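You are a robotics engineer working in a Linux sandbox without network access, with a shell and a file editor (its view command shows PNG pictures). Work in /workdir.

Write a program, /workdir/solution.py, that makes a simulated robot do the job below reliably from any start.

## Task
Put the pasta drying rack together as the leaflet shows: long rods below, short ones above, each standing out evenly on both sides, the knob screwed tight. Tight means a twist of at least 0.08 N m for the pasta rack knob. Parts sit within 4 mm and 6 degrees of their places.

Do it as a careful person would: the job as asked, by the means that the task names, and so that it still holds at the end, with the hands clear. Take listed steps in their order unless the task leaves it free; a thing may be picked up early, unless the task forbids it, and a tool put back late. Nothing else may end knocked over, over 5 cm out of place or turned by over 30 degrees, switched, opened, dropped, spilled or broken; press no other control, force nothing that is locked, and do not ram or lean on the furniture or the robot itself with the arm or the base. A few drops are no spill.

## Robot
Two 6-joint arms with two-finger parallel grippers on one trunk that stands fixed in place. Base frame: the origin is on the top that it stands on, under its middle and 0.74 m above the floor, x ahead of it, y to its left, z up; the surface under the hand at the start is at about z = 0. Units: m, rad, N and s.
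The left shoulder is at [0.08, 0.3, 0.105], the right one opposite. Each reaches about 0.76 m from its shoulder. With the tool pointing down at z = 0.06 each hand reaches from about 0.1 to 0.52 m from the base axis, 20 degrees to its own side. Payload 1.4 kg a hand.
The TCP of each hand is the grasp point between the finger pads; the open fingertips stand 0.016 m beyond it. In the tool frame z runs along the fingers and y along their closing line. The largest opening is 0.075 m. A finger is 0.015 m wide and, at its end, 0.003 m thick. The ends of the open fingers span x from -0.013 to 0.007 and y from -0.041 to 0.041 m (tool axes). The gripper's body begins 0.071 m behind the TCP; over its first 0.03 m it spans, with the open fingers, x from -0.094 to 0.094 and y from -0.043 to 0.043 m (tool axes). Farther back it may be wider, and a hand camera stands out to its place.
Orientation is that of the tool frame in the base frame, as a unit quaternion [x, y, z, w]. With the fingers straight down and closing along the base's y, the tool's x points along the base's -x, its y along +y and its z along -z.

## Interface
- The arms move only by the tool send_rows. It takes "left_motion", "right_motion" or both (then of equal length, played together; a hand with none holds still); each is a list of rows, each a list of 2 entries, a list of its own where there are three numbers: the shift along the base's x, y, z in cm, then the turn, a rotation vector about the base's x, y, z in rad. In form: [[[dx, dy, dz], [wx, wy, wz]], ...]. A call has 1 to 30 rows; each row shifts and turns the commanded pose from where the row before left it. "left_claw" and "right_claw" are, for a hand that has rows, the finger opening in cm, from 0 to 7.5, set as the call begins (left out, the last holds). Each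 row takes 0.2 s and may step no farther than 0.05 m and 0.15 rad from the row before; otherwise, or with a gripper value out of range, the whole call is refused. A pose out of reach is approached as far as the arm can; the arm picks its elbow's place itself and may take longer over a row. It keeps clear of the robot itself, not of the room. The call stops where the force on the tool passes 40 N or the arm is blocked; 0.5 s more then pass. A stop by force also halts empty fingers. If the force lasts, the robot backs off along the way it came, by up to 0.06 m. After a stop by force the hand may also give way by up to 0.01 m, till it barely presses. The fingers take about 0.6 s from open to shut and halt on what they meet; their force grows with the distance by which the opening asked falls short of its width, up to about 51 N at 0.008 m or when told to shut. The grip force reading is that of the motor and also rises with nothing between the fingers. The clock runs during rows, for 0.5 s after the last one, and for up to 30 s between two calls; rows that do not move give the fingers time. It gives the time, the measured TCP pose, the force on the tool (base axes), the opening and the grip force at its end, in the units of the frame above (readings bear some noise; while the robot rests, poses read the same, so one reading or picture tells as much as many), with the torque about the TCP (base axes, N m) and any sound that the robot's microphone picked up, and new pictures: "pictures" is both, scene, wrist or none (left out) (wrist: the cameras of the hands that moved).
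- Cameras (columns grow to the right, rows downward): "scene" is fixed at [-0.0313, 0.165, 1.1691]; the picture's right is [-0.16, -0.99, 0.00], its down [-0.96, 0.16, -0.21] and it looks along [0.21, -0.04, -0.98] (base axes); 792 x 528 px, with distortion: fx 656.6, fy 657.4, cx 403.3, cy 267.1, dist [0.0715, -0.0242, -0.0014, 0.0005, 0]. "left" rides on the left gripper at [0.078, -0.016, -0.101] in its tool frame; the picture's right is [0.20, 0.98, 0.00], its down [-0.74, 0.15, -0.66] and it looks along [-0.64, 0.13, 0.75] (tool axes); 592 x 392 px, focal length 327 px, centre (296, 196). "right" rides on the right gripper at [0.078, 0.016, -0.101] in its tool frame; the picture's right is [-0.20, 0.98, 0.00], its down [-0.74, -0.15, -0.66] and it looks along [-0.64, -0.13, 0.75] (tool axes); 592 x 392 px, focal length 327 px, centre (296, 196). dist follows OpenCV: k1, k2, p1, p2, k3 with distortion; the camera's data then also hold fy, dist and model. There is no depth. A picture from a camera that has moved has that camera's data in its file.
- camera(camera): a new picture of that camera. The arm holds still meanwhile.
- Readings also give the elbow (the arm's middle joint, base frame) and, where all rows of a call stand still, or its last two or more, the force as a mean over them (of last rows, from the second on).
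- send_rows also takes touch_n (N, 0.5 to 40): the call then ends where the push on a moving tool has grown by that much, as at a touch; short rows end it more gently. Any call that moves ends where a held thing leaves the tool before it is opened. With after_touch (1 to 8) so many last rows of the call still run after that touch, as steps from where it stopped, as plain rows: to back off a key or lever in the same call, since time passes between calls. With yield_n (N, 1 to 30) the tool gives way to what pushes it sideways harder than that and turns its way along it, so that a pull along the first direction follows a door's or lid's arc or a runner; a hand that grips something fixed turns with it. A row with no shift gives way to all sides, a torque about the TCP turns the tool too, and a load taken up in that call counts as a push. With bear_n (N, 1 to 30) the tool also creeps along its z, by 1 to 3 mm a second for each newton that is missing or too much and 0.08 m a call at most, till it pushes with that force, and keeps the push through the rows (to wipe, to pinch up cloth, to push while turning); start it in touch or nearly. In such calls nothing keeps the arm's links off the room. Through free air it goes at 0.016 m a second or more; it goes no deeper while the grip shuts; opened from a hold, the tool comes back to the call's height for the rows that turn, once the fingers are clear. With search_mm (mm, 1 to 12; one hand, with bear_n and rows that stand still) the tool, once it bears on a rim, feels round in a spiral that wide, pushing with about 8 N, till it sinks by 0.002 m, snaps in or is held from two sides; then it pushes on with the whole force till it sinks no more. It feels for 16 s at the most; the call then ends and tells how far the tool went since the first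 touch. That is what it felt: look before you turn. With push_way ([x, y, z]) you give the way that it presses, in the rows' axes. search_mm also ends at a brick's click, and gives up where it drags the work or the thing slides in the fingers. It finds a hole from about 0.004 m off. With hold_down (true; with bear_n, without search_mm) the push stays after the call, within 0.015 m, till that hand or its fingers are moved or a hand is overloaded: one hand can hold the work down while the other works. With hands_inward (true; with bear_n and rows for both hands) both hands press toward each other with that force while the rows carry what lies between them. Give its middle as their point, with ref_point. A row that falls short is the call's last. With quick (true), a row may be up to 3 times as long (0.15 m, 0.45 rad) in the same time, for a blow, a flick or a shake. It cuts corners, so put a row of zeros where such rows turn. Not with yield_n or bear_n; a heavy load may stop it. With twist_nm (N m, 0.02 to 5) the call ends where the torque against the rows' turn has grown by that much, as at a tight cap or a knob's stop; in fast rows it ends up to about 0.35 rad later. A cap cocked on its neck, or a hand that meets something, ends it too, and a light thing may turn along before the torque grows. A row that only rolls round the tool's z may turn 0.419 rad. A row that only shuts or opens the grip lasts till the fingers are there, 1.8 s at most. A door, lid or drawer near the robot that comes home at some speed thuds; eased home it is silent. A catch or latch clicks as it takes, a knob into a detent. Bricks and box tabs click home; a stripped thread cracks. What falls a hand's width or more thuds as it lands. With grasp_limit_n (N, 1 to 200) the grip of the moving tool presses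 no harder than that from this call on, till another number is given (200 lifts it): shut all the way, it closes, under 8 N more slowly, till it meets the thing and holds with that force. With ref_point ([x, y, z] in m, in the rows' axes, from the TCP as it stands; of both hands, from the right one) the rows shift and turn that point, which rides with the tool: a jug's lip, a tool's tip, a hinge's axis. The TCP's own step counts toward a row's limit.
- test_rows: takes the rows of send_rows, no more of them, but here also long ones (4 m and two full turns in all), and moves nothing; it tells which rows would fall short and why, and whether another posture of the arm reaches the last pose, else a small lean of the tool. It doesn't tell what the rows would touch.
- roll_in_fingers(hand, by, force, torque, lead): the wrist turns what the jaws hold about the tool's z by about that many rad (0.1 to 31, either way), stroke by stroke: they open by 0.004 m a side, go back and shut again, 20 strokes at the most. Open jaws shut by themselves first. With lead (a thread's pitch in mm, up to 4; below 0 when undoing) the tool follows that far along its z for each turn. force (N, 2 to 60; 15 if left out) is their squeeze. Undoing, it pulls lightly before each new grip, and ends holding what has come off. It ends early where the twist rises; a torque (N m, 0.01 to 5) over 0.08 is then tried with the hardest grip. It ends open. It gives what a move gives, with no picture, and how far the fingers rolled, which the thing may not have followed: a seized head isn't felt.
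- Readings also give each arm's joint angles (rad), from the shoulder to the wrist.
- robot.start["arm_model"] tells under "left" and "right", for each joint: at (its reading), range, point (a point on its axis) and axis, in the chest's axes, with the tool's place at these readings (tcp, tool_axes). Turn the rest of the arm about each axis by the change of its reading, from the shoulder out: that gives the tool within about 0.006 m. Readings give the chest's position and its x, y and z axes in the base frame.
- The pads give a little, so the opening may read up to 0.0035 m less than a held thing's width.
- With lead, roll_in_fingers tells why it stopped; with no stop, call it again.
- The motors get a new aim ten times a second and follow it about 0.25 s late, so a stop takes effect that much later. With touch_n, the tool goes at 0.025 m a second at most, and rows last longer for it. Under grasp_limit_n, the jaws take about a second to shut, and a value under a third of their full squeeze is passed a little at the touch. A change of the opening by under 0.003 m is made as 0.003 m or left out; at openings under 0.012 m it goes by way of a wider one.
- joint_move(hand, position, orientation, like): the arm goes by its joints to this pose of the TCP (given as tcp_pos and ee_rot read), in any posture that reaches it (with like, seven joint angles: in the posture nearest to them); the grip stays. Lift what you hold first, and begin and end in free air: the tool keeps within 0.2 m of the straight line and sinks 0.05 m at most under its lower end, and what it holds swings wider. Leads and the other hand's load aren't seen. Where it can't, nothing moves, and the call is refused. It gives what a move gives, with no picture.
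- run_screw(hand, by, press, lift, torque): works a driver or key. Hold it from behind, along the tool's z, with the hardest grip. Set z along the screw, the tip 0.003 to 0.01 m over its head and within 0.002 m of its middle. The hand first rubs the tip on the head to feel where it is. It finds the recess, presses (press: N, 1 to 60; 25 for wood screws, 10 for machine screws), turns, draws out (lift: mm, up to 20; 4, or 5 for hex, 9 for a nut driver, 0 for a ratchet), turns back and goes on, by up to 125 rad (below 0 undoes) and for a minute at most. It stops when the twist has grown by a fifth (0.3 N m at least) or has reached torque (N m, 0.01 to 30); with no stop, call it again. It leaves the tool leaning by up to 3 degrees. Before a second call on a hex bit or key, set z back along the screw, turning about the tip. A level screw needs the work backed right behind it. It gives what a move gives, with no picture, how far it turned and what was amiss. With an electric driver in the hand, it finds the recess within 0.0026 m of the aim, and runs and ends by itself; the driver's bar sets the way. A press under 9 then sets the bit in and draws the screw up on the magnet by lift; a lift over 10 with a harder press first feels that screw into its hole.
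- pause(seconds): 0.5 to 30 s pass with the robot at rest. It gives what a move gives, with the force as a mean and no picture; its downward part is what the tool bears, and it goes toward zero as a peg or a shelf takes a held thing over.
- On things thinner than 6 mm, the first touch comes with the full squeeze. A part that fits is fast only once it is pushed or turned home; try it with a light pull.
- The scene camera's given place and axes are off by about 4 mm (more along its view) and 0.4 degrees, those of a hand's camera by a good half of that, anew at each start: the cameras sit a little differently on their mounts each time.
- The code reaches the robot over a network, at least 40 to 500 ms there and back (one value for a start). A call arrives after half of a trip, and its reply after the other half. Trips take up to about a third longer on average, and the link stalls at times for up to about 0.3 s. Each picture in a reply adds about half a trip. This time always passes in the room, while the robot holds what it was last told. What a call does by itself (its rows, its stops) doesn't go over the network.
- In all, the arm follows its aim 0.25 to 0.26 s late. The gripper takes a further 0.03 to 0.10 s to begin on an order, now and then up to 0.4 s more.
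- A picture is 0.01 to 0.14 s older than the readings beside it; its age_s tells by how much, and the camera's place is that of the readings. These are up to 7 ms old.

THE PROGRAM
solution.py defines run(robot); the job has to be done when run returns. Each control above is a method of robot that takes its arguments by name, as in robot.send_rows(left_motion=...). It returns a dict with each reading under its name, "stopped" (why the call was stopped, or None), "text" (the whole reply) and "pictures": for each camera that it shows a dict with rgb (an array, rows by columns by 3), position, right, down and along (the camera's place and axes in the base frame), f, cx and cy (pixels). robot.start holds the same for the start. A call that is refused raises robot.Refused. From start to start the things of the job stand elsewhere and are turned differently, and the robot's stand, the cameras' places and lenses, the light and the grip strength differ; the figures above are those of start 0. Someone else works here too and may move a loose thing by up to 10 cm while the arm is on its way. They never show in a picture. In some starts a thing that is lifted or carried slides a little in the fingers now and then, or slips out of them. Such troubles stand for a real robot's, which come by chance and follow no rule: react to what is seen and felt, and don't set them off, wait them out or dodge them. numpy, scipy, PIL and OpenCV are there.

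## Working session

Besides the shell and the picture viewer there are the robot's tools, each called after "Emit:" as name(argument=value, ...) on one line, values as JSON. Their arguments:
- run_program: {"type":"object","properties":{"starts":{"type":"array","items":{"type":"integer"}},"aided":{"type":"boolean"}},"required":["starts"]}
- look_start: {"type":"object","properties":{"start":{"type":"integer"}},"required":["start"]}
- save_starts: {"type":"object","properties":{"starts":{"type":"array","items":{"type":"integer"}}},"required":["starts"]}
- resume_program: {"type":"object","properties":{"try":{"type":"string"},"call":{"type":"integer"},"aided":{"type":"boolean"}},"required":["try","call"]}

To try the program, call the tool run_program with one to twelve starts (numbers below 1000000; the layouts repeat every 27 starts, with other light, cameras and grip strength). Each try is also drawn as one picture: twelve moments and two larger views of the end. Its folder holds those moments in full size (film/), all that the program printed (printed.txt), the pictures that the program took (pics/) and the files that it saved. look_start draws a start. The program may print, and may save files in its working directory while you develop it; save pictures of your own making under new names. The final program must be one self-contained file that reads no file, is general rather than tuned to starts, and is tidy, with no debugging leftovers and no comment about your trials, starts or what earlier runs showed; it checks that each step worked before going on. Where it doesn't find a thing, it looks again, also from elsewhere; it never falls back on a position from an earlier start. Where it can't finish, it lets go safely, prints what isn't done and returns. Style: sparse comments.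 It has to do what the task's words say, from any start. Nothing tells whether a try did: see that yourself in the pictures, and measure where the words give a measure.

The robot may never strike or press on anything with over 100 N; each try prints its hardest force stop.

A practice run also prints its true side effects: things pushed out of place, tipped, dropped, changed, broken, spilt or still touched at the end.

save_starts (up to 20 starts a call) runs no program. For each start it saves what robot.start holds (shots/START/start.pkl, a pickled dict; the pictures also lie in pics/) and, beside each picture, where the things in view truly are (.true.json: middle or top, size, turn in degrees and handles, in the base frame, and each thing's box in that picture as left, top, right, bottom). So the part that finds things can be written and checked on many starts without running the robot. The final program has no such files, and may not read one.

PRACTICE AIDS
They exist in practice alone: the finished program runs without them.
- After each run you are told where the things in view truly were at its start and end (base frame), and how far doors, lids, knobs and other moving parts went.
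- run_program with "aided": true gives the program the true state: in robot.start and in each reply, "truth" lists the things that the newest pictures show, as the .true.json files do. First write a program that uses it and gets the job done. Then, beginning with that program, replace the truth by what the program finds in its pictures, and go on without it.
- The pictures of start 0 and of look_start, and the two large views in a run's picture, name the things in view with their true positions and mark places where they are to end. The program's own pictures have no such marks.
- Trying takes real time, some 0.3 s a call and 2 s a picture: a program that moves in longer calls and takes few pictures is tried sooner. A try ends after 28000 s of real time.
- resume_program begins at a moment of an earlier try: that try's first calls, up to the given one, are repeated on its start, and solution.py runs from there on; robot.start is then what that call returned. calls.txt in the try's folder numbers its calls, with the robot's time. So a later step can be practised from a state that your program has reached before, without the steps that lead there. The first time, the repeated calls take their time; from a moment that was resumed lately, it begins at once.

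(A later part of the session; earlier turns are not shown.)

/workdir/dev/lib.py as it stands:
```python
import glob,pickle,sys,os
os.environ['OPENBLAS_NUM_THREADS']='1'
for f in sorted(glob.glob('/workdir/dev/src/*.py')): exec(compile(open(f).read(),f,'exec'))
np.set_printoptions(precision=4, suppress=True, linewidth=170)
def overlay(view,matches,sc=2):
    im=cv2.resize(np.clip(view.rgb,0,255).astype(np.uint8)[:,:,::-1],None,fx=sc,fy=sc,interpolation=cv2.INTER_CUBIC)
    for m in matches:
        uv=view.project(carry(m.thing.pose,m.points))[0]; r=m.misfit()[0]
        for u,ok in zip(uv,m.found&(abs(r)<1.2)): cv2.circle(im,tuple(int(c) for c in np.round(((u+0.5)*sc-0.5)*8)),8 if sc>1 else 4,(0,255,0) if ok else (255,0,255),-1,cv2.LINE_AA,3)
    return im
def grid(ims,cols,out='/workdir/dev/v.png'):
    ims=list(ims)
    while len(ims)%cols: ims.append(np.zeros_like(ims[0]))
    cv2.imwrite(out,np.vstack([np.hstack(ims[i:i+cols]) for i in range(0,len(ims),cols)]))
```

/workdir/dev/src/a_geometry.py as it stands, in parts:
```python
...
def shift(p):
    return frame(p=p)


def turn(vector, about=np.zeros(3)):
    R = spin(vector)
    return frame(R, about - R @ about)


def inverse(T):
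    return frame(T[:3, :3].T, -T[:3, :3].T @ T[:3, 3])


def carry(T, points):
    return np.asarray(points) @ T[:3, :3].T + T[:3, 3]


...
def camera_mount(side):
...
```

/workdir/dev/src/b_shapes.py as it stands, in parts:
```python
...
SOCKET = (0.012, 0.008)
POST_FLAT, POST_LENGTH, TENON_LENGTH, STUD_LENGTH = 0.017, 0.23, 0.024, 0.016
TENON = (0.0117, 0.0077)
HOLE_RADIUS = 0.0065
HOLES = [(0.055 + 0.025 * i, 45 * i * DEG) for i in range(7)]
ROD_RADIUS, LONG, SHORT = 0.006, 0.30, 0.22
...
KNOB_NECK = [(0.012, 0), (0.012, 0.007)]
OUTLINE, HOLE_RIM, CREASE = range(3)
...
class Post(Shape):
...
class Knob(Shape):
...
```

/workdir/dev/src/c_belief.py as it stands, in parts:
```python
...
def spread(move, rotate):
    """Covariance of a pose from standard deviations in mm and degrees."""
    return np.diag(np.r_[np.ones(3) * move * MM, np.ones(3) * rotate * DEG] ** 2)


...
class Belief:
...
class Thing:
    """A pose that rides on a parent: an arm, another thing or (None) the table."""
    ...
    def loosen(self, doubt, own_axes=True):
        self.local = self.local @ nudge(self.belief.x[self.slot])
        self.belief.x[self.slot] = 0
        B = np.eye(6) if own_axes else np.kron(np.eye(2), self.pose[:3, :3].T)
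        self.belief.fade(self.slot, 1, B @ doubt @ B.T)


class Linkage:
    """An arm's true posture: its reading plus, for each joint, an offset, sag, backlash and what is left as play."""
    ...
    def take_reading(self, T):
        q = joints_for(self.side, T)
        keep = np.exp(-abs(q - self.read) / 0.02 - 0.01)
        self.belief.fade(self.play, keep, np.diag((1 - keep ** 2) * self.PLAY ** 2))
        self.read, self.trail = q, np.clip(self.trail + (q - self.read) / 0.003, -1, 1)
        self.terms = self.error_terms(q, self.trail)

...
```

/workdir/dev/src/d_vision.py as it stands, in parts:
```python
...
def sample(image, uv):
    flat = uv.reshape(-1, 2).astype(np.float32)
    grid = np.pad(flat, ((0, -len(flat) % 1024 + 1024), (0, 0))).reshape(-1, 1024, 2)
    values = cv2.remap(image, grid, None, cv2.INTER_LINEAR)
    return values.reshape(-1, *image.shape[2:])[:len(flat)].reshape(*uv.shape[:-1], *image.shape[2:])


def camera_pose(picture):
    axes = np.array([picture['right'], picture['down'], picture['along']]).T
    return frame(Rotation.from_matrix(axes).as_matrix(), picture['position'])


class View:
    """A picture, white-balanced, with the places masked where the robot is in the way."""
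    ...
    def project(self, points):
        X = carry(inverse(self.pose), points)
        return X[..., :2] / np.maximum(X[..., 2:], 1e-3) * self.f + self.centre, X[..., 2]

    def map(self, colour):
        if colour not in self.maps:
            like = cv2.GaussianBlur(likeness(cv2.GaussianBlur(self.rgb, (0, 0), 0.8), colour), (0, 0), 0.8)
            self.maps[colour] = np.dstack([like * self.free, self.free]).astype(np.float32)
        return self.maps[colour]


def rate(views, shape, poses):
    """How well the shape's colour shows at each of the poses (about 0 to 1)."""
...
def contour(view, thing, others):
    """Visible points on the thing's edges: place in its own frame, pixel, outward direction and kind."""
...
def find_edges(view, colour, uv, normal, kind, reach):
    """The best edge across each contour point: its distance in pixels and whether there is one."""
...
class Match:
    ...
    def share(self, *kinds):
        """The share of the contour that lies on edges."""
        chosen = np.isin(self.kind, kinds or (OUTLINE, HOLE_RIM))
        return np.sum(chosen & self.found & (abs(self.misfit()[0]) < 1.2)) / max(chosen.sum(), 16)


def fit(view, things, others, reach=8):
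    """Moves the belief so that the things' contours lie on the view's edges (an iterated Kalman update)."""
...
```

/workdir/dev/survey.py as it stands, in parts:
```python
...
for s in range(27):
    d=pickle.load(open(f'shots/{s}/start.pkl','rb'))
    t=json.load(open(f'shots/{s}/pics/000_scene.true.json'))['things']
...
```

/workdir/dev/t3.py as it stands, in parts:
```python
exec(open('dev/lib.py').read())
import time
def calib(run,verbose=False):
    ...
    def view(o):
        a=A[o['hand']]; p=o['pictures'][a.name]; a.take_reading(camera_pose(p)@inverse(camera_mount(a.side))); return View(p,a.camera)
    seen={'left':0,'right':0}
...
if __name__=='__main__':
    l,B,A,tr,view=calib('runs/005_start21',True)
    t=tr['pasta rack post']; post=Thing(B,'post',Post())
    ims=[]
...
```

View /workdir/dev/v.png

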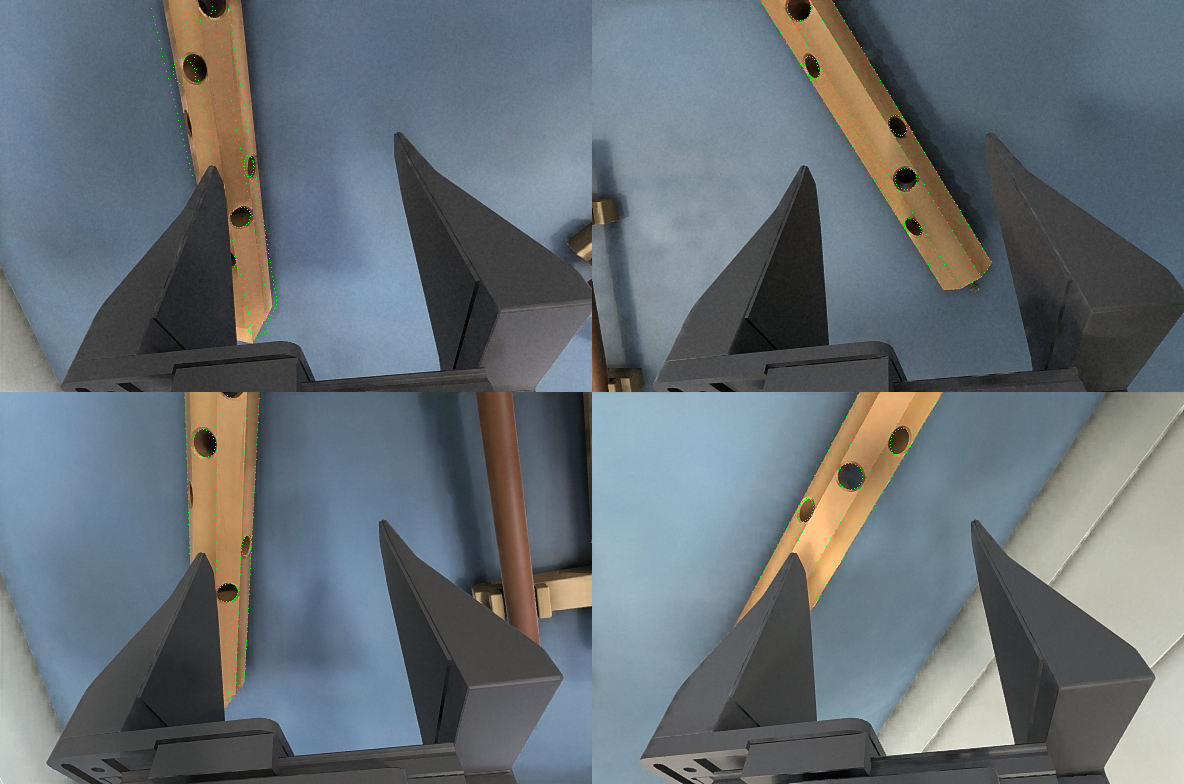

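```bash
cd /workdir; cat >> dev/src/d_vision.py <<'E'
def polish(views, shape, T, move, rotate, rounds=5, count=300, about=None):
    """A random search round T, by world-axis spreads in mm and degrees, for the pose that rates best."""
    dice = np.random.default_rng(0)
    middle = shape.solids[0].mean(0) if about is None else carry(inverse(T), about)
    mean, scatter = np.zeros(6), spread(move, rotate)
    for _ in range(rounds):
        steps = np.vstack([mean, dice.multivariate_normal(mean, scatter, count)])
        poses = np.repeat(T[None], len(steps), 0)
        poses[:, :3, :3] = Rotation.from_rotvec(steps[:, 3:]).as_matrix() @ T[:3, :3]
        poses[:, :3, 3] = carry(T, middle) + steps[:, :3] - poses[:, :3, :3] @ middle
        scores = rate(views, shape, poses)
        strangeness = np.sum(steps ** 2 / (np.diag(spread(move, rotate)) + 1e-12), 1)
        best = np.argsort(0.002 * strangeness - scores)[:count // 15]
        mean, scatter = steps[best[0]], np.cov(steps[best].T) + 0.03 * scatter
    return poses[best[0]], scores[best[0]]


def lying(shape, height):
    return shift(EZ * height) @ turn(EY * np.pi / 2) @ shift(-shape.solids[0].mean(0))


def scan_table(views, shape, resting, pitch, yaws=(0,), most=1):
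    """The best-rated places on the table for a shape in a given resting pose, as (pose, score) pairs."""
    height = carry(resting, shape.probes[shape.probes[:, 3] > 0, :3])[:, 2].mean()
    cells = np.mgrid[0:0.76:pitch, -0.85:0.85:pitch, 0:1].reshape(3, -1).T
    seen = sum(sample(view.map(shape.colour), view.project(cells + EZ * height)[0]) for view in views)
    cells = cells[seen[:, 0] > 0.45 * seen[:, 1] + 0.05]
    if not len(cells):
        return []
    scores = []
    for yaw in yaws:
        poses = np.repeat((turn(EZ * yaw) @ resting)[None], len(cells), 0)
        poses[:, :3, 3] += cells
        scores.append(rate(views, shape, poses))
    scores, found = np.array(scores), []
    for _ in range(most):
        i, j = np.unravel_index(scores.argmax(), scores.shape)
        T = shift(cells[j]) @ turn(EZ * yaws[i]) @ resting
        found.append(polish(views, shape, T, [pitch / MM, pitch / MM, 0], [0, 0, 2 * (len(yaws) > 1)]))
        local, (radius, low, high) = carry(inverse(T), cells + EZ * height), shape.drums[0]
        scores[:, (norm(local[:, :2], axis=1) < radius + 0.012) & (abs(local[:, 2] - (low + high) / 2) < (high - low) * 0.7)] = -1
    return found


E
cat > dev/t5.py <<'E'
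exec(open('dev/lib.py').read())
import json
def setp(p,phase):
    global POST_LENGTH,TENON_LENGTH,TENON,HOLE_RADIUS,HOLES,POST_FLAT
    p=np.array(p)*MM
    POST_LENGTH,TENON_LENGTH,HOLE_RADIUS,POST_FLAT=p[0],p[1],p[4],p[5]; TENON=(p[2],p[3]); HOLES=[(p[6+i],(phase+45*i)*DEG) for i in range(7)]
    return Post()
p=np.array([230,22,11.7,7.7,6.2,17]+[52+26.4*i for i in range(7)],float)
items=[]
for s in range(27):
    d=pickle.load(open(f'shots/{s}/start.pkl','rb')); t=[t for t in json.load(open(f'shots/{s}/pics/000_right.true.json'))['things'] if 'post' in t['name']][0]
    b=t.get('box')
    if not b or b[0]<3 or b[2]>589 or b[1]<2 or b[3]>230: continue
    B=Belief(); a=Linkage(B,'right'); pic=d['pictures']['right']; a.take_reading(camera_pose(pic)@inverse(camera_mount(-1))); v=View(pic,a.camera)
    post=Thing(B,'post',Post()); T,sc=scan_table([v],post.shape,lying(post.shape,0.017),0.008,np.arange(-170,0,6)*DEG)[0]
    items.append((s,B,v,post,T,B.x.copy(),B.P.copy(),t))
print([i[0] for i in items])
def track(p,phase,roll):
    out=[];sh=setp(p,phase)
    for s,B,v,post,T,x,P,t in items:
        B.x,B.P=x.copy(),P.copy(); post.shape=sh
        post.put(T@turn(EZ*roll*DEG),spread(0,0)); post.loosen(spread([8,8,.1],[.05,.05,3]),False)
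        m=fit(v,[post],[post],14)[0]; out.append((v,post.pose,m.share(OUTLINE),m.share(HOLE_RIM),m.share(CREASE)))
    return out
tmp=Thing(Belief(),'t')
def cost(p,out,phase):
    tmp.shape=setp(p,phase); c=[]
    for v,T,*_ in out:
        tmp.local=T; X,uv,n,k=contour(v,tmp,[tmp]); o,f=find_edges(v,'wood',uv,n,k,3); c.append(np.log1p((np.where(f,o,3)/0.6)**2))
    return np.mean(np.concatenate(c))
best=None
for phase,roll in ((45,135),(135,45),(0,0),(90,90)):
    out=track(p,phase,roll); c=cost(p,out,phase); print(phase,roll,c,np.mean([o[2:] for o in out],0))
    if best is None or c<best[0]: best=(c,phase,roll)
_,phase,roll=best
for it,st in enumerate((1.5,1,0.7,0.4,0.3,0.3,0.2)):
    out=track(p,phase,roll)
    for j in range(len(p)):
        d=np.linspace(-2,2,5)*st*(0.4 if j in (2,3,4,5) else 1); c=[cost(p+np.eye(len(p))[j]*x,out,phase) for x in d]
        k=np.clip(np.argmin(c),1,3); q=np.polyfit(d[k-1:k+2],c[k-1:k+2],2); p[j]+=np.clip(-q[1]/2/q[0],d[0],d[-1]) if q[0]>0 else d[np.argmin(c)]
    print(p.round(2),cost(p,out,phase),np.mean([o[2:] for o in out],0))
ims=[]
for i in (0,1,2):
    v,T,*_=out[i]; tmp.local=T; X,uv,n,k=contour(v,tmp,[tmp]); im=cv2.resize(np.clip(v.rgb,0,255).astype(np.uint8)[:,:,::-1],None,fx=2,fy=2)
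    for u in uv*2+.5: im[int(round(u[1])),int(round(u[0]))]=(0,255,0)
    ims.append(im[60:400])
grid(ims,1)
E
time python3 dev/t5.py
```

```text
[5, 8, 10, 13, 15, 17, 18]
45 135 0.7830224850757612 [0.8603 0.7081 0.927 ]
135 45 0.7966259703166515 [0.854  0.6967 0.9267]
0 0 0.6702023438378389 [0.9043 0.7294 0.927 ]
90 90 0.7661715955948778 [0.8588 0.7194 0.9244]
[229.8   21.89  12.     7.67   5.97  16.76  52.06  78.48 105.03 130.53 157.88 184.3  211.13] 0.5109443867742349 [0.9043 0.7294 0.927 ]
[229.78  21.9   12.16   7.72   5.99  16.69  52.15  78.5  105.17 130.1  157.95 184.41 211.15] 0.470332324049492 [0.923  0.8383 0.9243]
[229.79  21.95  12.16   7.78   6.01  16.68  52.2   78.52 105.24 128.7  157.98 184.49 210.82] 0.4712274539638464 [0.9349 0.8518 0.924 ]
[229.82  22.01  12.17   7.81   6.02  16.69  52.23  78.55 105.3  128.6  158.01 184.53 210.87] 0.4712113014947484 [0.9378 0.8536 0.9262]
[229.8   22.08  12.14   7.84   6.    16.7   52.24  78.57 105.28 128.46 158.02 184.58 211.06] 0.4767116304523746 [0.9359 0.8518 0.9237]
[229.8   22.14  12.15   7.84   6.05  16.7   52.22  78.59 105.38 128.46 158.05 184.61 211.12] 0.4763312742836501 [0.936  0.856  0.9237]
[229.81  22.21  12.17   7.83   6.06  16.71  52.19  78.6  105.52 128.33 158.12 184.65 211.16] 0.47477527076306125 [0.9378 0.8523 0.9237]
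real	0m15.032s
user	0m14.849s
sys	0m0.096s
```

View /workdir/dev/v.png

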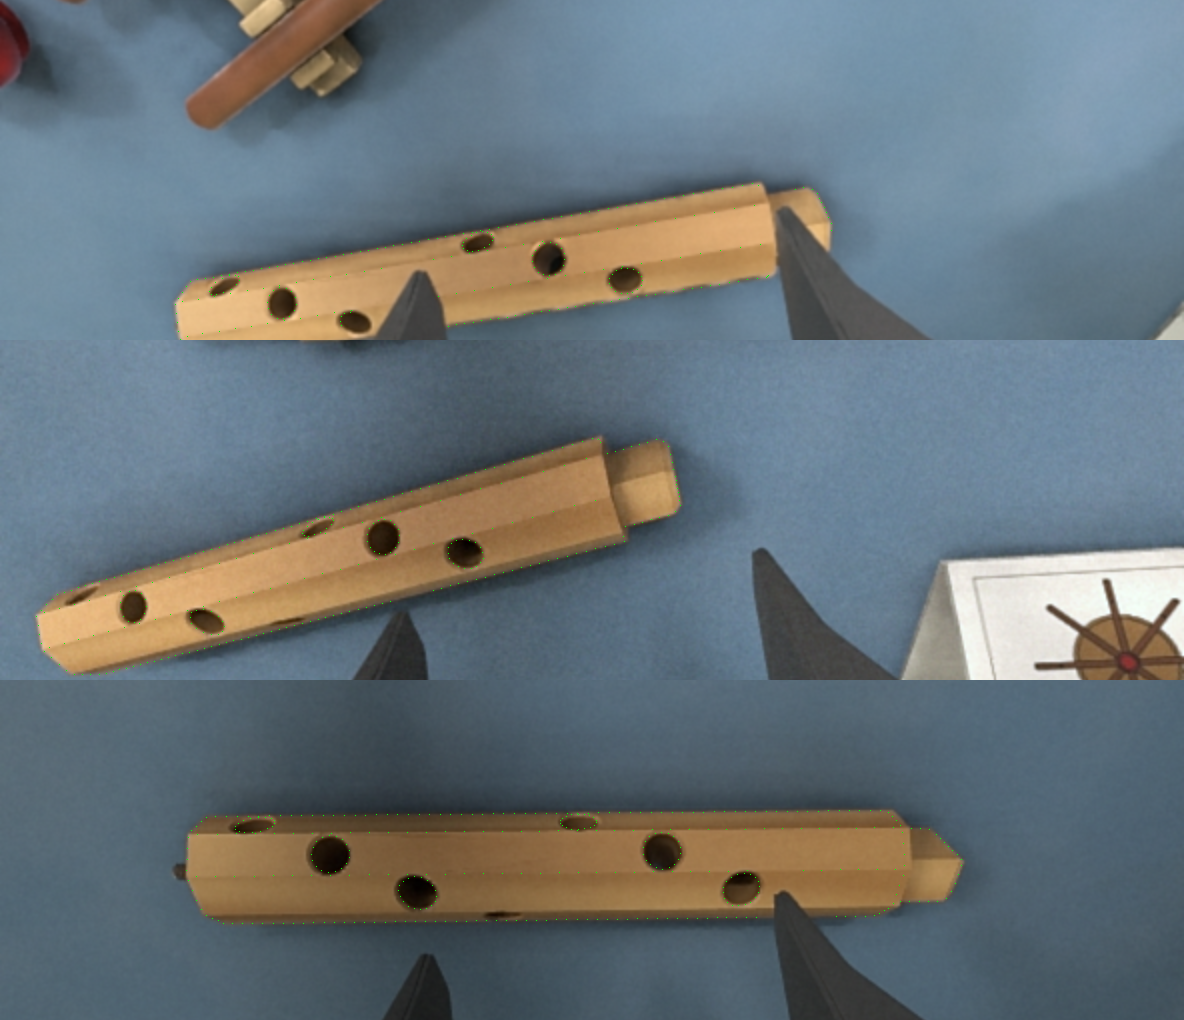

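```bash
cd /workdir; sed -i 's/= 0.017, 0.23, 0.024, 0.016/= 0.017, 0.234, 0.022, 0.014/; s/TENON = (0.0117, 0.0077)/TENON = (0.012, 0.008)/; s/HOLE_RADIUS = 0.0065/HOLE_RADIUS = 0.0062/; s/0.055 + 0.025 \* i/0.053 + 0.027 * i/' dev/src/b_shapes.py
cat > dev/t4.py <<'E'
__name__='x'
exec(open('dev/t3.py').read())
def setp(p):
    global POST_LENGTH,HOLE_RADIUS,HOLES,POST_FLAT
    p=np.array(p)*MM
    POST_LENGTH,HOLE_RADIUS,POST_FLAT=p[:3]; HOLES=[(p[3]+(p[4]-p[3])*i/6,45*i*DEG) for i in range(7)]
    return Post()
def setk(p):
    global KNOB_HEAD,KNOB_NECK
    p=np.array(p)*MM
    KNOB_HEAD=[(p[0],p[1]),(p[2],0.012),(p[3],p[4]),(p[3],p[5]),(p[6],0.027),(p[7],p[9])]; KNOB_NECK=[(p[8],0),(p[8],p[1])]
    return Knob()
items=[]
for run in ('runs/005_start21','runs/005_start20'):
    l,B,A,tr,view=calib(run); th=Thing(B,'post',Post())
    items.append((l,B,view,tr,th,B.x.copy(),B.P.copy()))
def track(sh,name,idx):
    out=[]
    for l,B,view,tr,th,x,P in items:
        B.x,B.P=x.copy(),P.copy(); th.shape=sh; t=tr[name]
        for i in idx:
            v=view(l[i])
            if i==idx[0]:
                T=shift(np.array(t['centre'])*[1,1,0])
                if 'post' in name: T=T@turn(EZ*(t['yaw']+40)*DEG)@lying(sh,0.017)
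                T,_=polish([v],sh,T,[3,3,0],[0,0,4])
                th.put(T,spread(0,0)); th.loosen(spread([4,4,.1],[.05,.05,2]),False)
            m=fit(v,[th],[th],8)[0]; out.append((v,th.pose,m.share(OUTLINE),m.share(HOLE_RIM)))
        print(carry(inverse(th.pose),t['centre'])*1000,end=' ')
    return out
tmp=Thing(Belief(),'t')
def cost(sh,out):
    tmp.shape=sh; c=[]
    for v,T,*_ in out:
        tmp.local=T; X,uv,n,k=contour(v,tmp,[tmp]); o,f=find_edges(v,sh.colour,uv,n,k,3); c.append(np.log1p((np.where(f,o,3)/0.6)**2))
    return np.mean(np.concatenate(c))
for S,p,name,idx in ((setp,[234,6.2,17,53,215],'pasta rack post',[52,49,50,51,53,54,55,56,57,58]),(setk,[11,7,14.5,16,16,22,14.5,11,12,31],'pasta rack knob',[59,60,61,62])):
  p=np.array(p,float)
  for st in (1,0.7,0.5,0.4,0.3,0.3):
    out=track(S(p),name,idx)
    for j in range(len(p)):
        d=np.linspace(-2,2,5)*st; c=[cost(S(p+np.eye(len(p))[j]*x),out) for x in d]
        k=np.clip(np.argmin(c),1,3); q=np.polyfit(d[k-1:k+2],c[k-1:k+2],2); p[j]+=np.clip(-q[1]/2/q[0],d[0],d[-1]) if q[0]>0 else d[np.argmin(c)]
    print(p.round(2),cost(S(p),out).round(3),np.mean([o[2:] for o in out],0))
ims=[]
for v,T,*_ in out:
    tmp.local=T; X,uv,n,k=contour(v,tmp,[tmp]); im=cv2.resize(np.clip(v.rgb,0,255).astype(np.uint8)[:,:,::-1],None,fx=3,fy=3)
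    for u in uv*3+1: im[int(round(u[1])),int(round(u[0]))]=(0,255,0)
    c=(uv.mean(0)*3).astype(int); ims.append(im[c[1]-160:c[1]+160,c[0]-160:c[0]+160])
grid(ims,4)
E
time python3 dev/t4.py | tail -12
```

```text
[ -0.2609   3.0838 110.4375] [ -0.2585  -1.1885 118.2524] [234.02   6.21  16.88  53.14 214.96] 0.62 [0.9573 0.6791]
[ -0.0696   4.3553 115.2441] [ -0.2138  -0.8995 118.3694] [234.03   6.09  16.86  53.6  214.9 ] 0.856 [0.9246 0.5147]
[ -0.0559   4.3057 114.726 ] [ -0.172   -0.7269 118.3963] [234.17   6.1   16.86  53.8  214.91] 0.799 [0.9395 0.5506]
[ -0.0557   4.309  114.7647] [ -0.1684  -0.6744 118.4826] [234.29   6.11  16.87  53.98 214.96] 0.788 [0.9396 0.5577]
[ -0.0541   4.5175 115.8061] [ -0.166   -0.6678 118.5857] [234.28   6.09  16.88  54.11 214.97] 0.832 [0.9354 0.5235]
[ -0.0464   4.3868 115.4058] [ -0.1591  -0.6353 118.6504] [234.48   6.09  16.88  54.25 214.99] 0.806 [0.9423 0.5251]
[ 7.662   0.2461 16.0073] [-3.1706 -3.9057 16.0112] [13.    6.03 15.04 15.81 16.2  23.58 14.56 11.44 12.53 30.96] 0.902 [0.7379 0.    ]
[ 7.2904  0.8919 16.0302] [-3.5181 -3.9344 16.0201] [12.92  4.63 14.96 15.77 15.26 23.94 14.34 11.44 12.74 31.03] 0.555 [0.9082 0.    ]
[ 7.2557  0.9174 16.0255] [-3.6856 -3.7792 16.021 ] [12.75  3.65 14.94 15.75 14.9  24.32 14.23 11.47 12.5  31.03] 0.483 [0.9309 0.    ]
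[ 7.2037  1.0025 16.0254] [-3.7192 -3.5389 16.0152] [12.63  2.85 15.2  15.69 15.7  24.14 14.14 11.51 12.7  31.05] 0.431 [0.9493 0.    ]
[ 7.3701  0.9163 16.0191] [-3.5718 -3.6548 16.0167] [12.82  2.61 15.26 15.67 15.75 24.01 14.13 11.54 12.85 31.06] 0.379 [0.9762 0.    ]
[ 7.3915  0.8957 16.0179] [-3.5973 -3.6283 16.0176] [12.98  2.43 15.25 15.68 16.35 24.   14.09 11.56 13.   31.07] 0.371 [0.9639 0.    ]
real	0m23.242s
user	0m22.584s
sys	0m0.474s
```

View /workdir/dev/v.png

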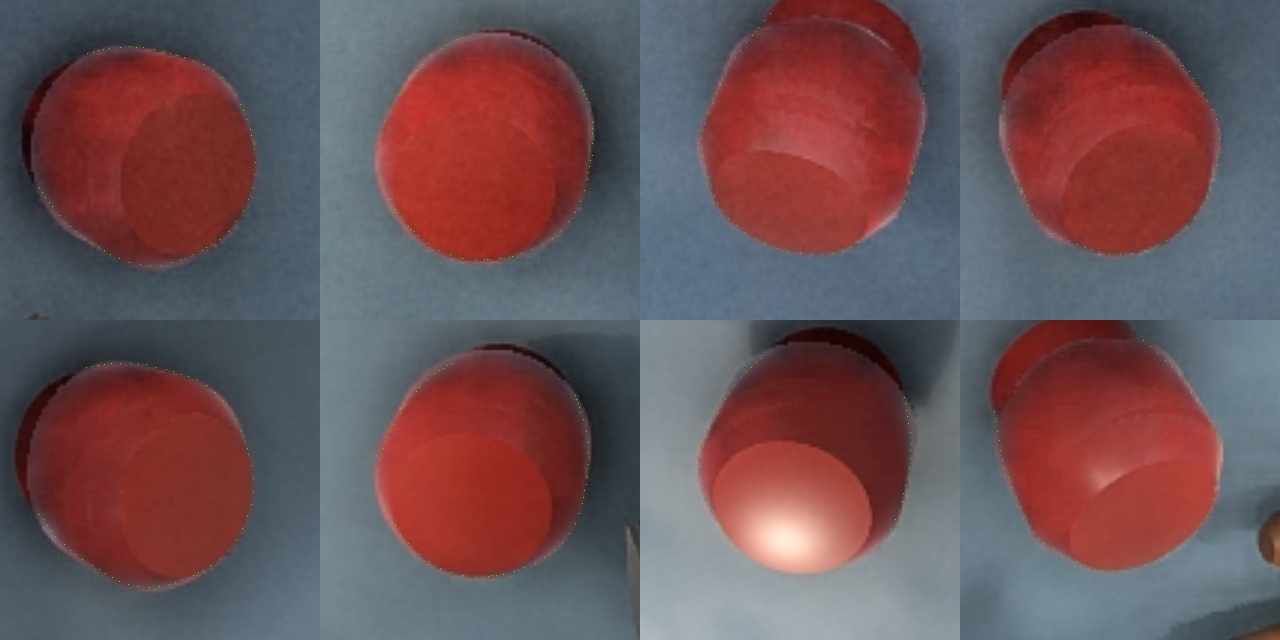

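```bash
cd /workdir && ls && ls dev dev/src runs && wc -l dev/src/* && cat dev/src/a_geometry.py dev/src/b_shapes.py
```

```text
dev
pics
runs
shots
solution.py
start0
dev:
base0.py
errfit.py
errfit2.py
footfeat.py
lib.py
m0.png
m1.png
m2.png
m3.png
m4.png
mont.py
ov.py
src
survey.py
t1.py
t2.py
t3.py
t4.py
t5.py
v.png
viewlog.py

dev/src:
a_geometry.py
b_shapes.py
c_belief.py
d_vision.py

runs:
002_start1
004_start22
005_start20
005_start21
006_start21
007_start21
  143 dev/src/a_geometry.py
  125 dev/src/b_shapes.py
  121 dev/src/c_belief.py
  236 dev/src/d_vision.py
  625 total
"""Assembles the pasta drying rack: post into the foot, seven rods from the bottom up, knob on top.

The arms' readings are some degrees off, so the program keeps one Gaussian belief over the arms' errors and the
parts' poses and refines it by fitting the parts' outlines to the edges in every picture.
"""
import itertools

import cv2
import numpy as np
from scipy.linalg import block_diag
from scipy.spatial.transform import Rotation

MM = 1e-3
DEG = np.pi / 180
EX, EY, EZ = np.eye(3)
norm = np.linalg.norm


class Setback(Exception):
    """A step did not work out; it may be tried again."""


# ---------------------------------------------------------------- geometry

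def spin(vector):
    return cv2.Rodrigues(np.asarray(vector, float))[0]


def spin_of(R):
    return Rotation.from_matrix(R[:3, :3]).as_rotvec()


def frame(R=np.eye(3), p=(0, 0, 0)):
    T = np.eye(4)
    T[:3, :3], T[:3, 3] = R, p
    return T


def shift(p):
    return frame(p=p)


def turn(vector, about=np.zeros(3)):
    R = spin(vector)
    return frame(R, about - R @ about)


def inverse(T):
    return frame(T[:3, :3].T, -T[:3, :3].T @ T[:3, 3])


def carry(T, points):
    return np.asarray(points) @ T[:3, :3].T + T[:3, 3]


def unit(v):
    return v / (norm(v, axis=-1, keepdims=True) + 1e-12)


def wrap(angle, period=2 * np.pi):
    return (angle + period / 2) % period - period / 2


def bearing(v):
    return np.arctan2(v[1], v[0])


def swing(a, b):
    """The shortest rotation vector that takes direction a to b."""
    axis = np.cross(a, b)
    return unit(axis) * np.arctan2(norm(axis), a @ b)


def gap(A, B):
    return norm(B[:3, 3] - A[:3, 3]), np.arccos(np.clip((np.sum(A[:3, :3] * B[:3, :3]) - 1) / 2, -1, 1))


def line(A, B, step=0.02, angle=0.08):
    far, wide = gap(A, B)
    n = int(max(1, np.ceil(far / step), np.ceil(wide / angle)))
    w = spin_of(B @ inverse(A))
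    return [frame(spin(w * t) @ A[:3, :3], A[:3, 3] + (B - A)[:3, 3] * t) for t in np.arange(1, n + 1) / n]


def hand_at(p, heading, tilt=0.0, lean=0.0):
    """Fingers down, then tipped towards the heading by tilt and sideways by lean."""
    return frame(spin(EZ * heading) @ spin(EX * lean) @ spin(EY * (np.pi - tilt)), p)


# ---------------------------------------------------------------- kinematics

WRIST_TO_TCP = np.array([0.044, 0, 0.1663])
UPPER_ARM, FOREARM, FOREARM_BEND, WRIST_LINK = 0.264, np.hypot(0.06, 0.245), np.arctan2(0.06, 0.245), 0.074
JOINT_LOW = np.array([-2.5, -1.5359, 0.035, -1.5359, -1.5359, -2.059])
JOINT_HIGH = np.array([2.5, 2.059, 3.054, 1.5359, 1.5359, 2.059])
LINK_WEIGHT = np.array([0, 14, 10, 4.5, 4, 6])


def chain(side, q):
    """The tool's pose, and a point on and the direction of each joint's axis."""
    out = np.array([np.cos(q[0]), np.sin(q[0]), 0])
    across = np.array([-out[1], out[0], 0])
    points = [np.array([0.06, 0.3 * side, 0.105])]
    pitch = q[1] + q[2] + q[3]
    for length, a in ((0.02, np.pi / 2), (UPPER_ARM, q[1]), (FOREARM, q[1] + q[2] - FOREARM_BEND), (WRIST_LINK, pitch)):
        points.append(points[-1] + length * (out * np.sin(a) + EZ * np.cos(a)))
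    link = np.array([out * np.cos(pitch) - EZ * np.sin(pitch), across, out * np.sin(pitch) + EZ * np.cos(pitch)]).T
    R = link @ spin(EX * q[4]) @ spin(EZ * q[5])
    axes = np.array([EZ, across, across, across, link[:, 0], R[:, 2]])
    return frame(R, points[-1] + R @ WRIST_TO_TCP), np.array(points + points[-1:]), axes


def joints_for(side, T):
    w = T[:3, 3] - T[:3, :3] @ WRIST_TO_TCP - [0.06, 0.3 * side, 0.105]
    base = bearing(w)
    M = spin(-EZ * base) @ T[:3, :3]
    pitch = np.arctan2(M[0, 2], M[2, 2]) % (2 * np.pi)
    out, up = np.hypot(w[0], w[1]) - 0.02 - WRIST_LINK * np.sin(pitch), w[2] - WRIST_LINK * np.cos(pitch)
    bend = np.arccos(np.clip((out ** 2 + up ** 2 - UPPER_ARM ** 2 - FOREARM ** 2) / (2 * UPPER_ARM * FOREARM), -1, 1))
    shoulder = np.arctan2(out, up) - np.arctan2(FOREARM * np.sin(bend), UPPER_ARM + FOREARM * np.cos(bend))
    elbow = bend + FOREARM_BEND
    return np.array([base, shoulder, elbow, pitch - shoulder - elbow, -np.arcsin(np.clip(M[1, 2], -1, 1)),
                     np.arctan2(M[1, 0], M[1, 1])])


def joint_room(q):
    """How far the posture is from the joints' ends and from a stretched arm or a folded wrist."""
    return min((q - JOINT_LOW).min(), (JOINT_HIGH - q).min(), q[2] - FOREARM_BEND - 0.15, 2.85 - q[2], 1.42 - abs(q[4]))


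def weight_torques(side, q):
    T, points, axes = chain(side, q)
    centres = (points + np.vstack([points[1:], points[5] + T[:3, :3] @ [0.02, 0, 0.16]])) / 2
    moment = np.cumsum((LINK_WEIGHT[:, None] * centres)[::-1], 0)[::-1]
    lever = moment - np.cumsum(LINK_WEIGHT[::-1])[::-1, None] * points
    return axes[:, 1] * lever[:, 0] - axes[:, 0] * lever[:, 1]


def camera_mount(side):
    along, right = unit(np.array([-0.6431, 0.1332 * side, 0.7542])), unit(np.array([0.1332 * side, 0.6431, 0]))
    return frame(np.array([right, np.cross(along, right), along]).T, (0.078, -0.0161 * side, -0.1008))


# ---------------------------------------------------------------- the parts' shapes, each about its own z

FOOT_RADIUS, FOOT_HEIGHT = 0.085, 0.03
SOCKET = (0.012, 0.008)
POST_FLAT, POST_LENGTH, TENON_LENGTH, STUD_LENGTH = 0.017, 0.234, 0.022, 0.014
TENON = (0.012, 0.008)
HOLE_RADIUS = 0.0062
HOLES = [(0.053 + 0.027 * i, 45 * i * DEG) for i in range(7)]
ROD_RADIUS, LONG, SHORT = 0.006, 0.30, 0.22
KNOB_RADIUS, KNOB_WAIST = 0.016, 0.019
KNOB_HEAD = [(0.011, 0.007), (0.0145, 0.011), (0.016, 0.016), (0.016, 0.022), (0.0145, 0.027), (0.011, 0.031)]
KNOB_NECK = [(0.012, 0), (0.012, 0.007)]
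OUTLINE, HOLE_RIM, CREASE = range(3)


def ring(radius, z, n=48, phase=0.0):
    a = phase + np.arange(n) * 2 * np.pi / n
    return np.c_[radius * np.cos(a), radius * np.sin(a), np.full(n, z)]


def lathe(profile, n=48, phase=0.0):
    return np.vstack([ring(r, z, n, phase) for r, z in profile])


def rectangle(a, b, z):
    return np.array([[a, b, z], [-a, b, z], [-a, -b, z], [a, -b, z]])


def loop(corners, kind):
    return corners, np.roll(corners, -1, 0), kind


def weighted(*groups):
    return np.vstack([np.c_[points, np.full(len(points), w / len(points))] for points, w in groups])


class Shape:
    """solids: corners of the convex pieces. probes: places that show (+) or don't show (-) the part's colour."""

    def __init__(self, colour, solids, probes):
        self.colour, self.solids, self.probes = colour, solids, probes
        self.drums = [(norm(s[:, :2], axis=1).max(), s[:, 2].min(), s[:, 2].max()) for s in solids]

    def marks(self, eye):
        """Edges on the first solid's faces, as seen from eye."""
        return []


class Foot(Shape):
    def __init__(self):
        body = lathe([(FOOT_RADIUS, 0), (FOOT_RADIUS, FOOT_HEIGHT - 0.005), (FOOT_RADIUS - 0.005, FOOT_HEIGHT)], 96)
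        probes = weighted((lathe([(r, FOOT_HEIGHT) for r in (0.04, 0.062, 0.072, 0.079)], 12), 1),
                          (lathe([(r, 0.018) for r in (0.091, 0.1)], 12), -0.7))
        super().__init__('wood', [body], probes)

    def marks(self, eye):
        return [loop(rectangle(*SOCKET, FOOT_HEIGHT), HOLE_RIM)]


class Post(Shape):
    def __init__(self):
        corner = POST_FLAT / np.cos(np.pi / 8)
        body = lathe([(corner, 0), (corner, POST_LENGTH)], 8, np.pi / 8)
        tenon = np.vstack([rectangle(*TENON, 0), rectangle(*TENON, 0.003 - TENON_LENGTH),
                           rectangle(TENON[0] - 0.0015, TENON[1] - 0.0015, -TENON_LENGTH)])
        along = np.linspace(0, POST_LENGTH - 0.005, 10)
        probes = weighted((lathe([(0.011, z) for z in along], 4), 1), (lathe([(0.032, z) for z in along], 8), -0.7),
                          (lathe([(0, -TENON_LENGTH - 0.01), (0, POST_LENGTH + 0.012)], 1), -0.15))
        super().__init__('wood', [body, tenon], probes)

    def marks(self, eye):
        def faces(a):
            return eye[0] * np.cos(a) + eye[1] * np.sin(a) - POST_FLAT

        edges = []
        for (z, a), side in itertools.product(HOLES, (0, np.pi)):
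            if faces(a + side) > 0.3 * norm(eye - EZ * z):
                mouth = shift(EZ * z) @ turn(EZ * (a + side)) @ turn(EY * np.pi / 2)
                edges.append(loop(carry(mouth, ring(HOLE_RADIUS, POST_FLAT, 24)), HOLE_RIM))
        for i in range(8):
            if min(faces(i * np.pi / 4), faces((i + 1) * np.pi / 4)) > 0.3 * norm(eye[:2]):
                edges.append((self.solids[0][[i]], self.solids[0][[i + 8]], CREASE))
        return edges


class Rod(Shape):
    def __init__(self, length):
        self.half = h = length / 2
        body = lathe([(0.0035, -h), (ROD_RADIUS, 0.004 - h), (ROD_RADIUS, h - 0.004), (0.0035, h)], 24)
        along = np.linspace(0.004 - h, h - 0.004, 28)
        probes = weighted((lathe([(0, z) for z in along], 1), 1), (lathe([(0.015, z) for z in along[::3]], 4), -0.6),
                          (lathe([(0, s * (h + d)) for s in (1, -1) for d in (0.005, 0.015, 0.03)], 1), -0.5))
        super().__init__('rod', [body], probes)


class Knob(Shape):
    def __init__(self):
        probes = weighted((lathe([(0.005, KNOB_WAIST), (0.012, KNOB_WAIST)], 6), 1),
                          (lathe([(0.024, KNOB_WAIST), (0.032, KNOB_WAIST)], 8), -0.8))
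        super().__init__('red', [lathe(KNOB_HEAD, 32), lathe(KNOB_NECK, 32)], probes)


FINGER = np.array([[8, 0, 17], [-8.3, 0.1, 10.8], [6.4, 2.7, 15.1], [4.2, 0.3, -4.3], [8.6, 7.3, -13.7],
                   [2.7, 3.1, -52.6], [-70.6, 2.9, -63.1], [7.7, 27.6, -59.3], [-14, 24, -78], [-16, 0, -74.4]]) * MM
SLIDER = np.array([[-14, -37, -55], [-14, 22, -55], [-14, 22, -80], [-14, -37, -80]]) * MM
RAIL = np.array([[-14, -46, -59], [-14, 46, -59], [-14, 46, -80], [-14, -46, -80]]) * MM


def gripper_solids(opening):
    finger = FINGER + EY * opening / 2
    return [piece * [1, s, 1] for piece in (finger[:7], finger[4:]) for s in (1, -1)] + [SLIDER + EY * opening / 2, RAIL]


def hits_drum(eye, points, drum, margin):
    """Whether the sight lines from eye to the points pass through a cylinder about z."""
    radius, low, high = drum
    d = points - eye
    a, b = np.sum(d[:, :2] ** 2, 1) + 1e-12, d[:, :2] @ eye[:2]
    square = b * b - a * (eye[:2] @ eye[:2] - (radius + margin) ** 2)
    root = np.sqrt(np.maximum(square, 0))
    ends = (np.array([[low - margin], [high + margin]]) - eye[2]) / (d[:, 2] + 1e-12)
    enter, leave = np.maximum((-b - root) / a, ends.min(0)), np.minimum((-b + root) / a, ends.max(0))
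    return (square > 0) & (np.maximum(enter, 0) < np.minimum(leave, 1))
```

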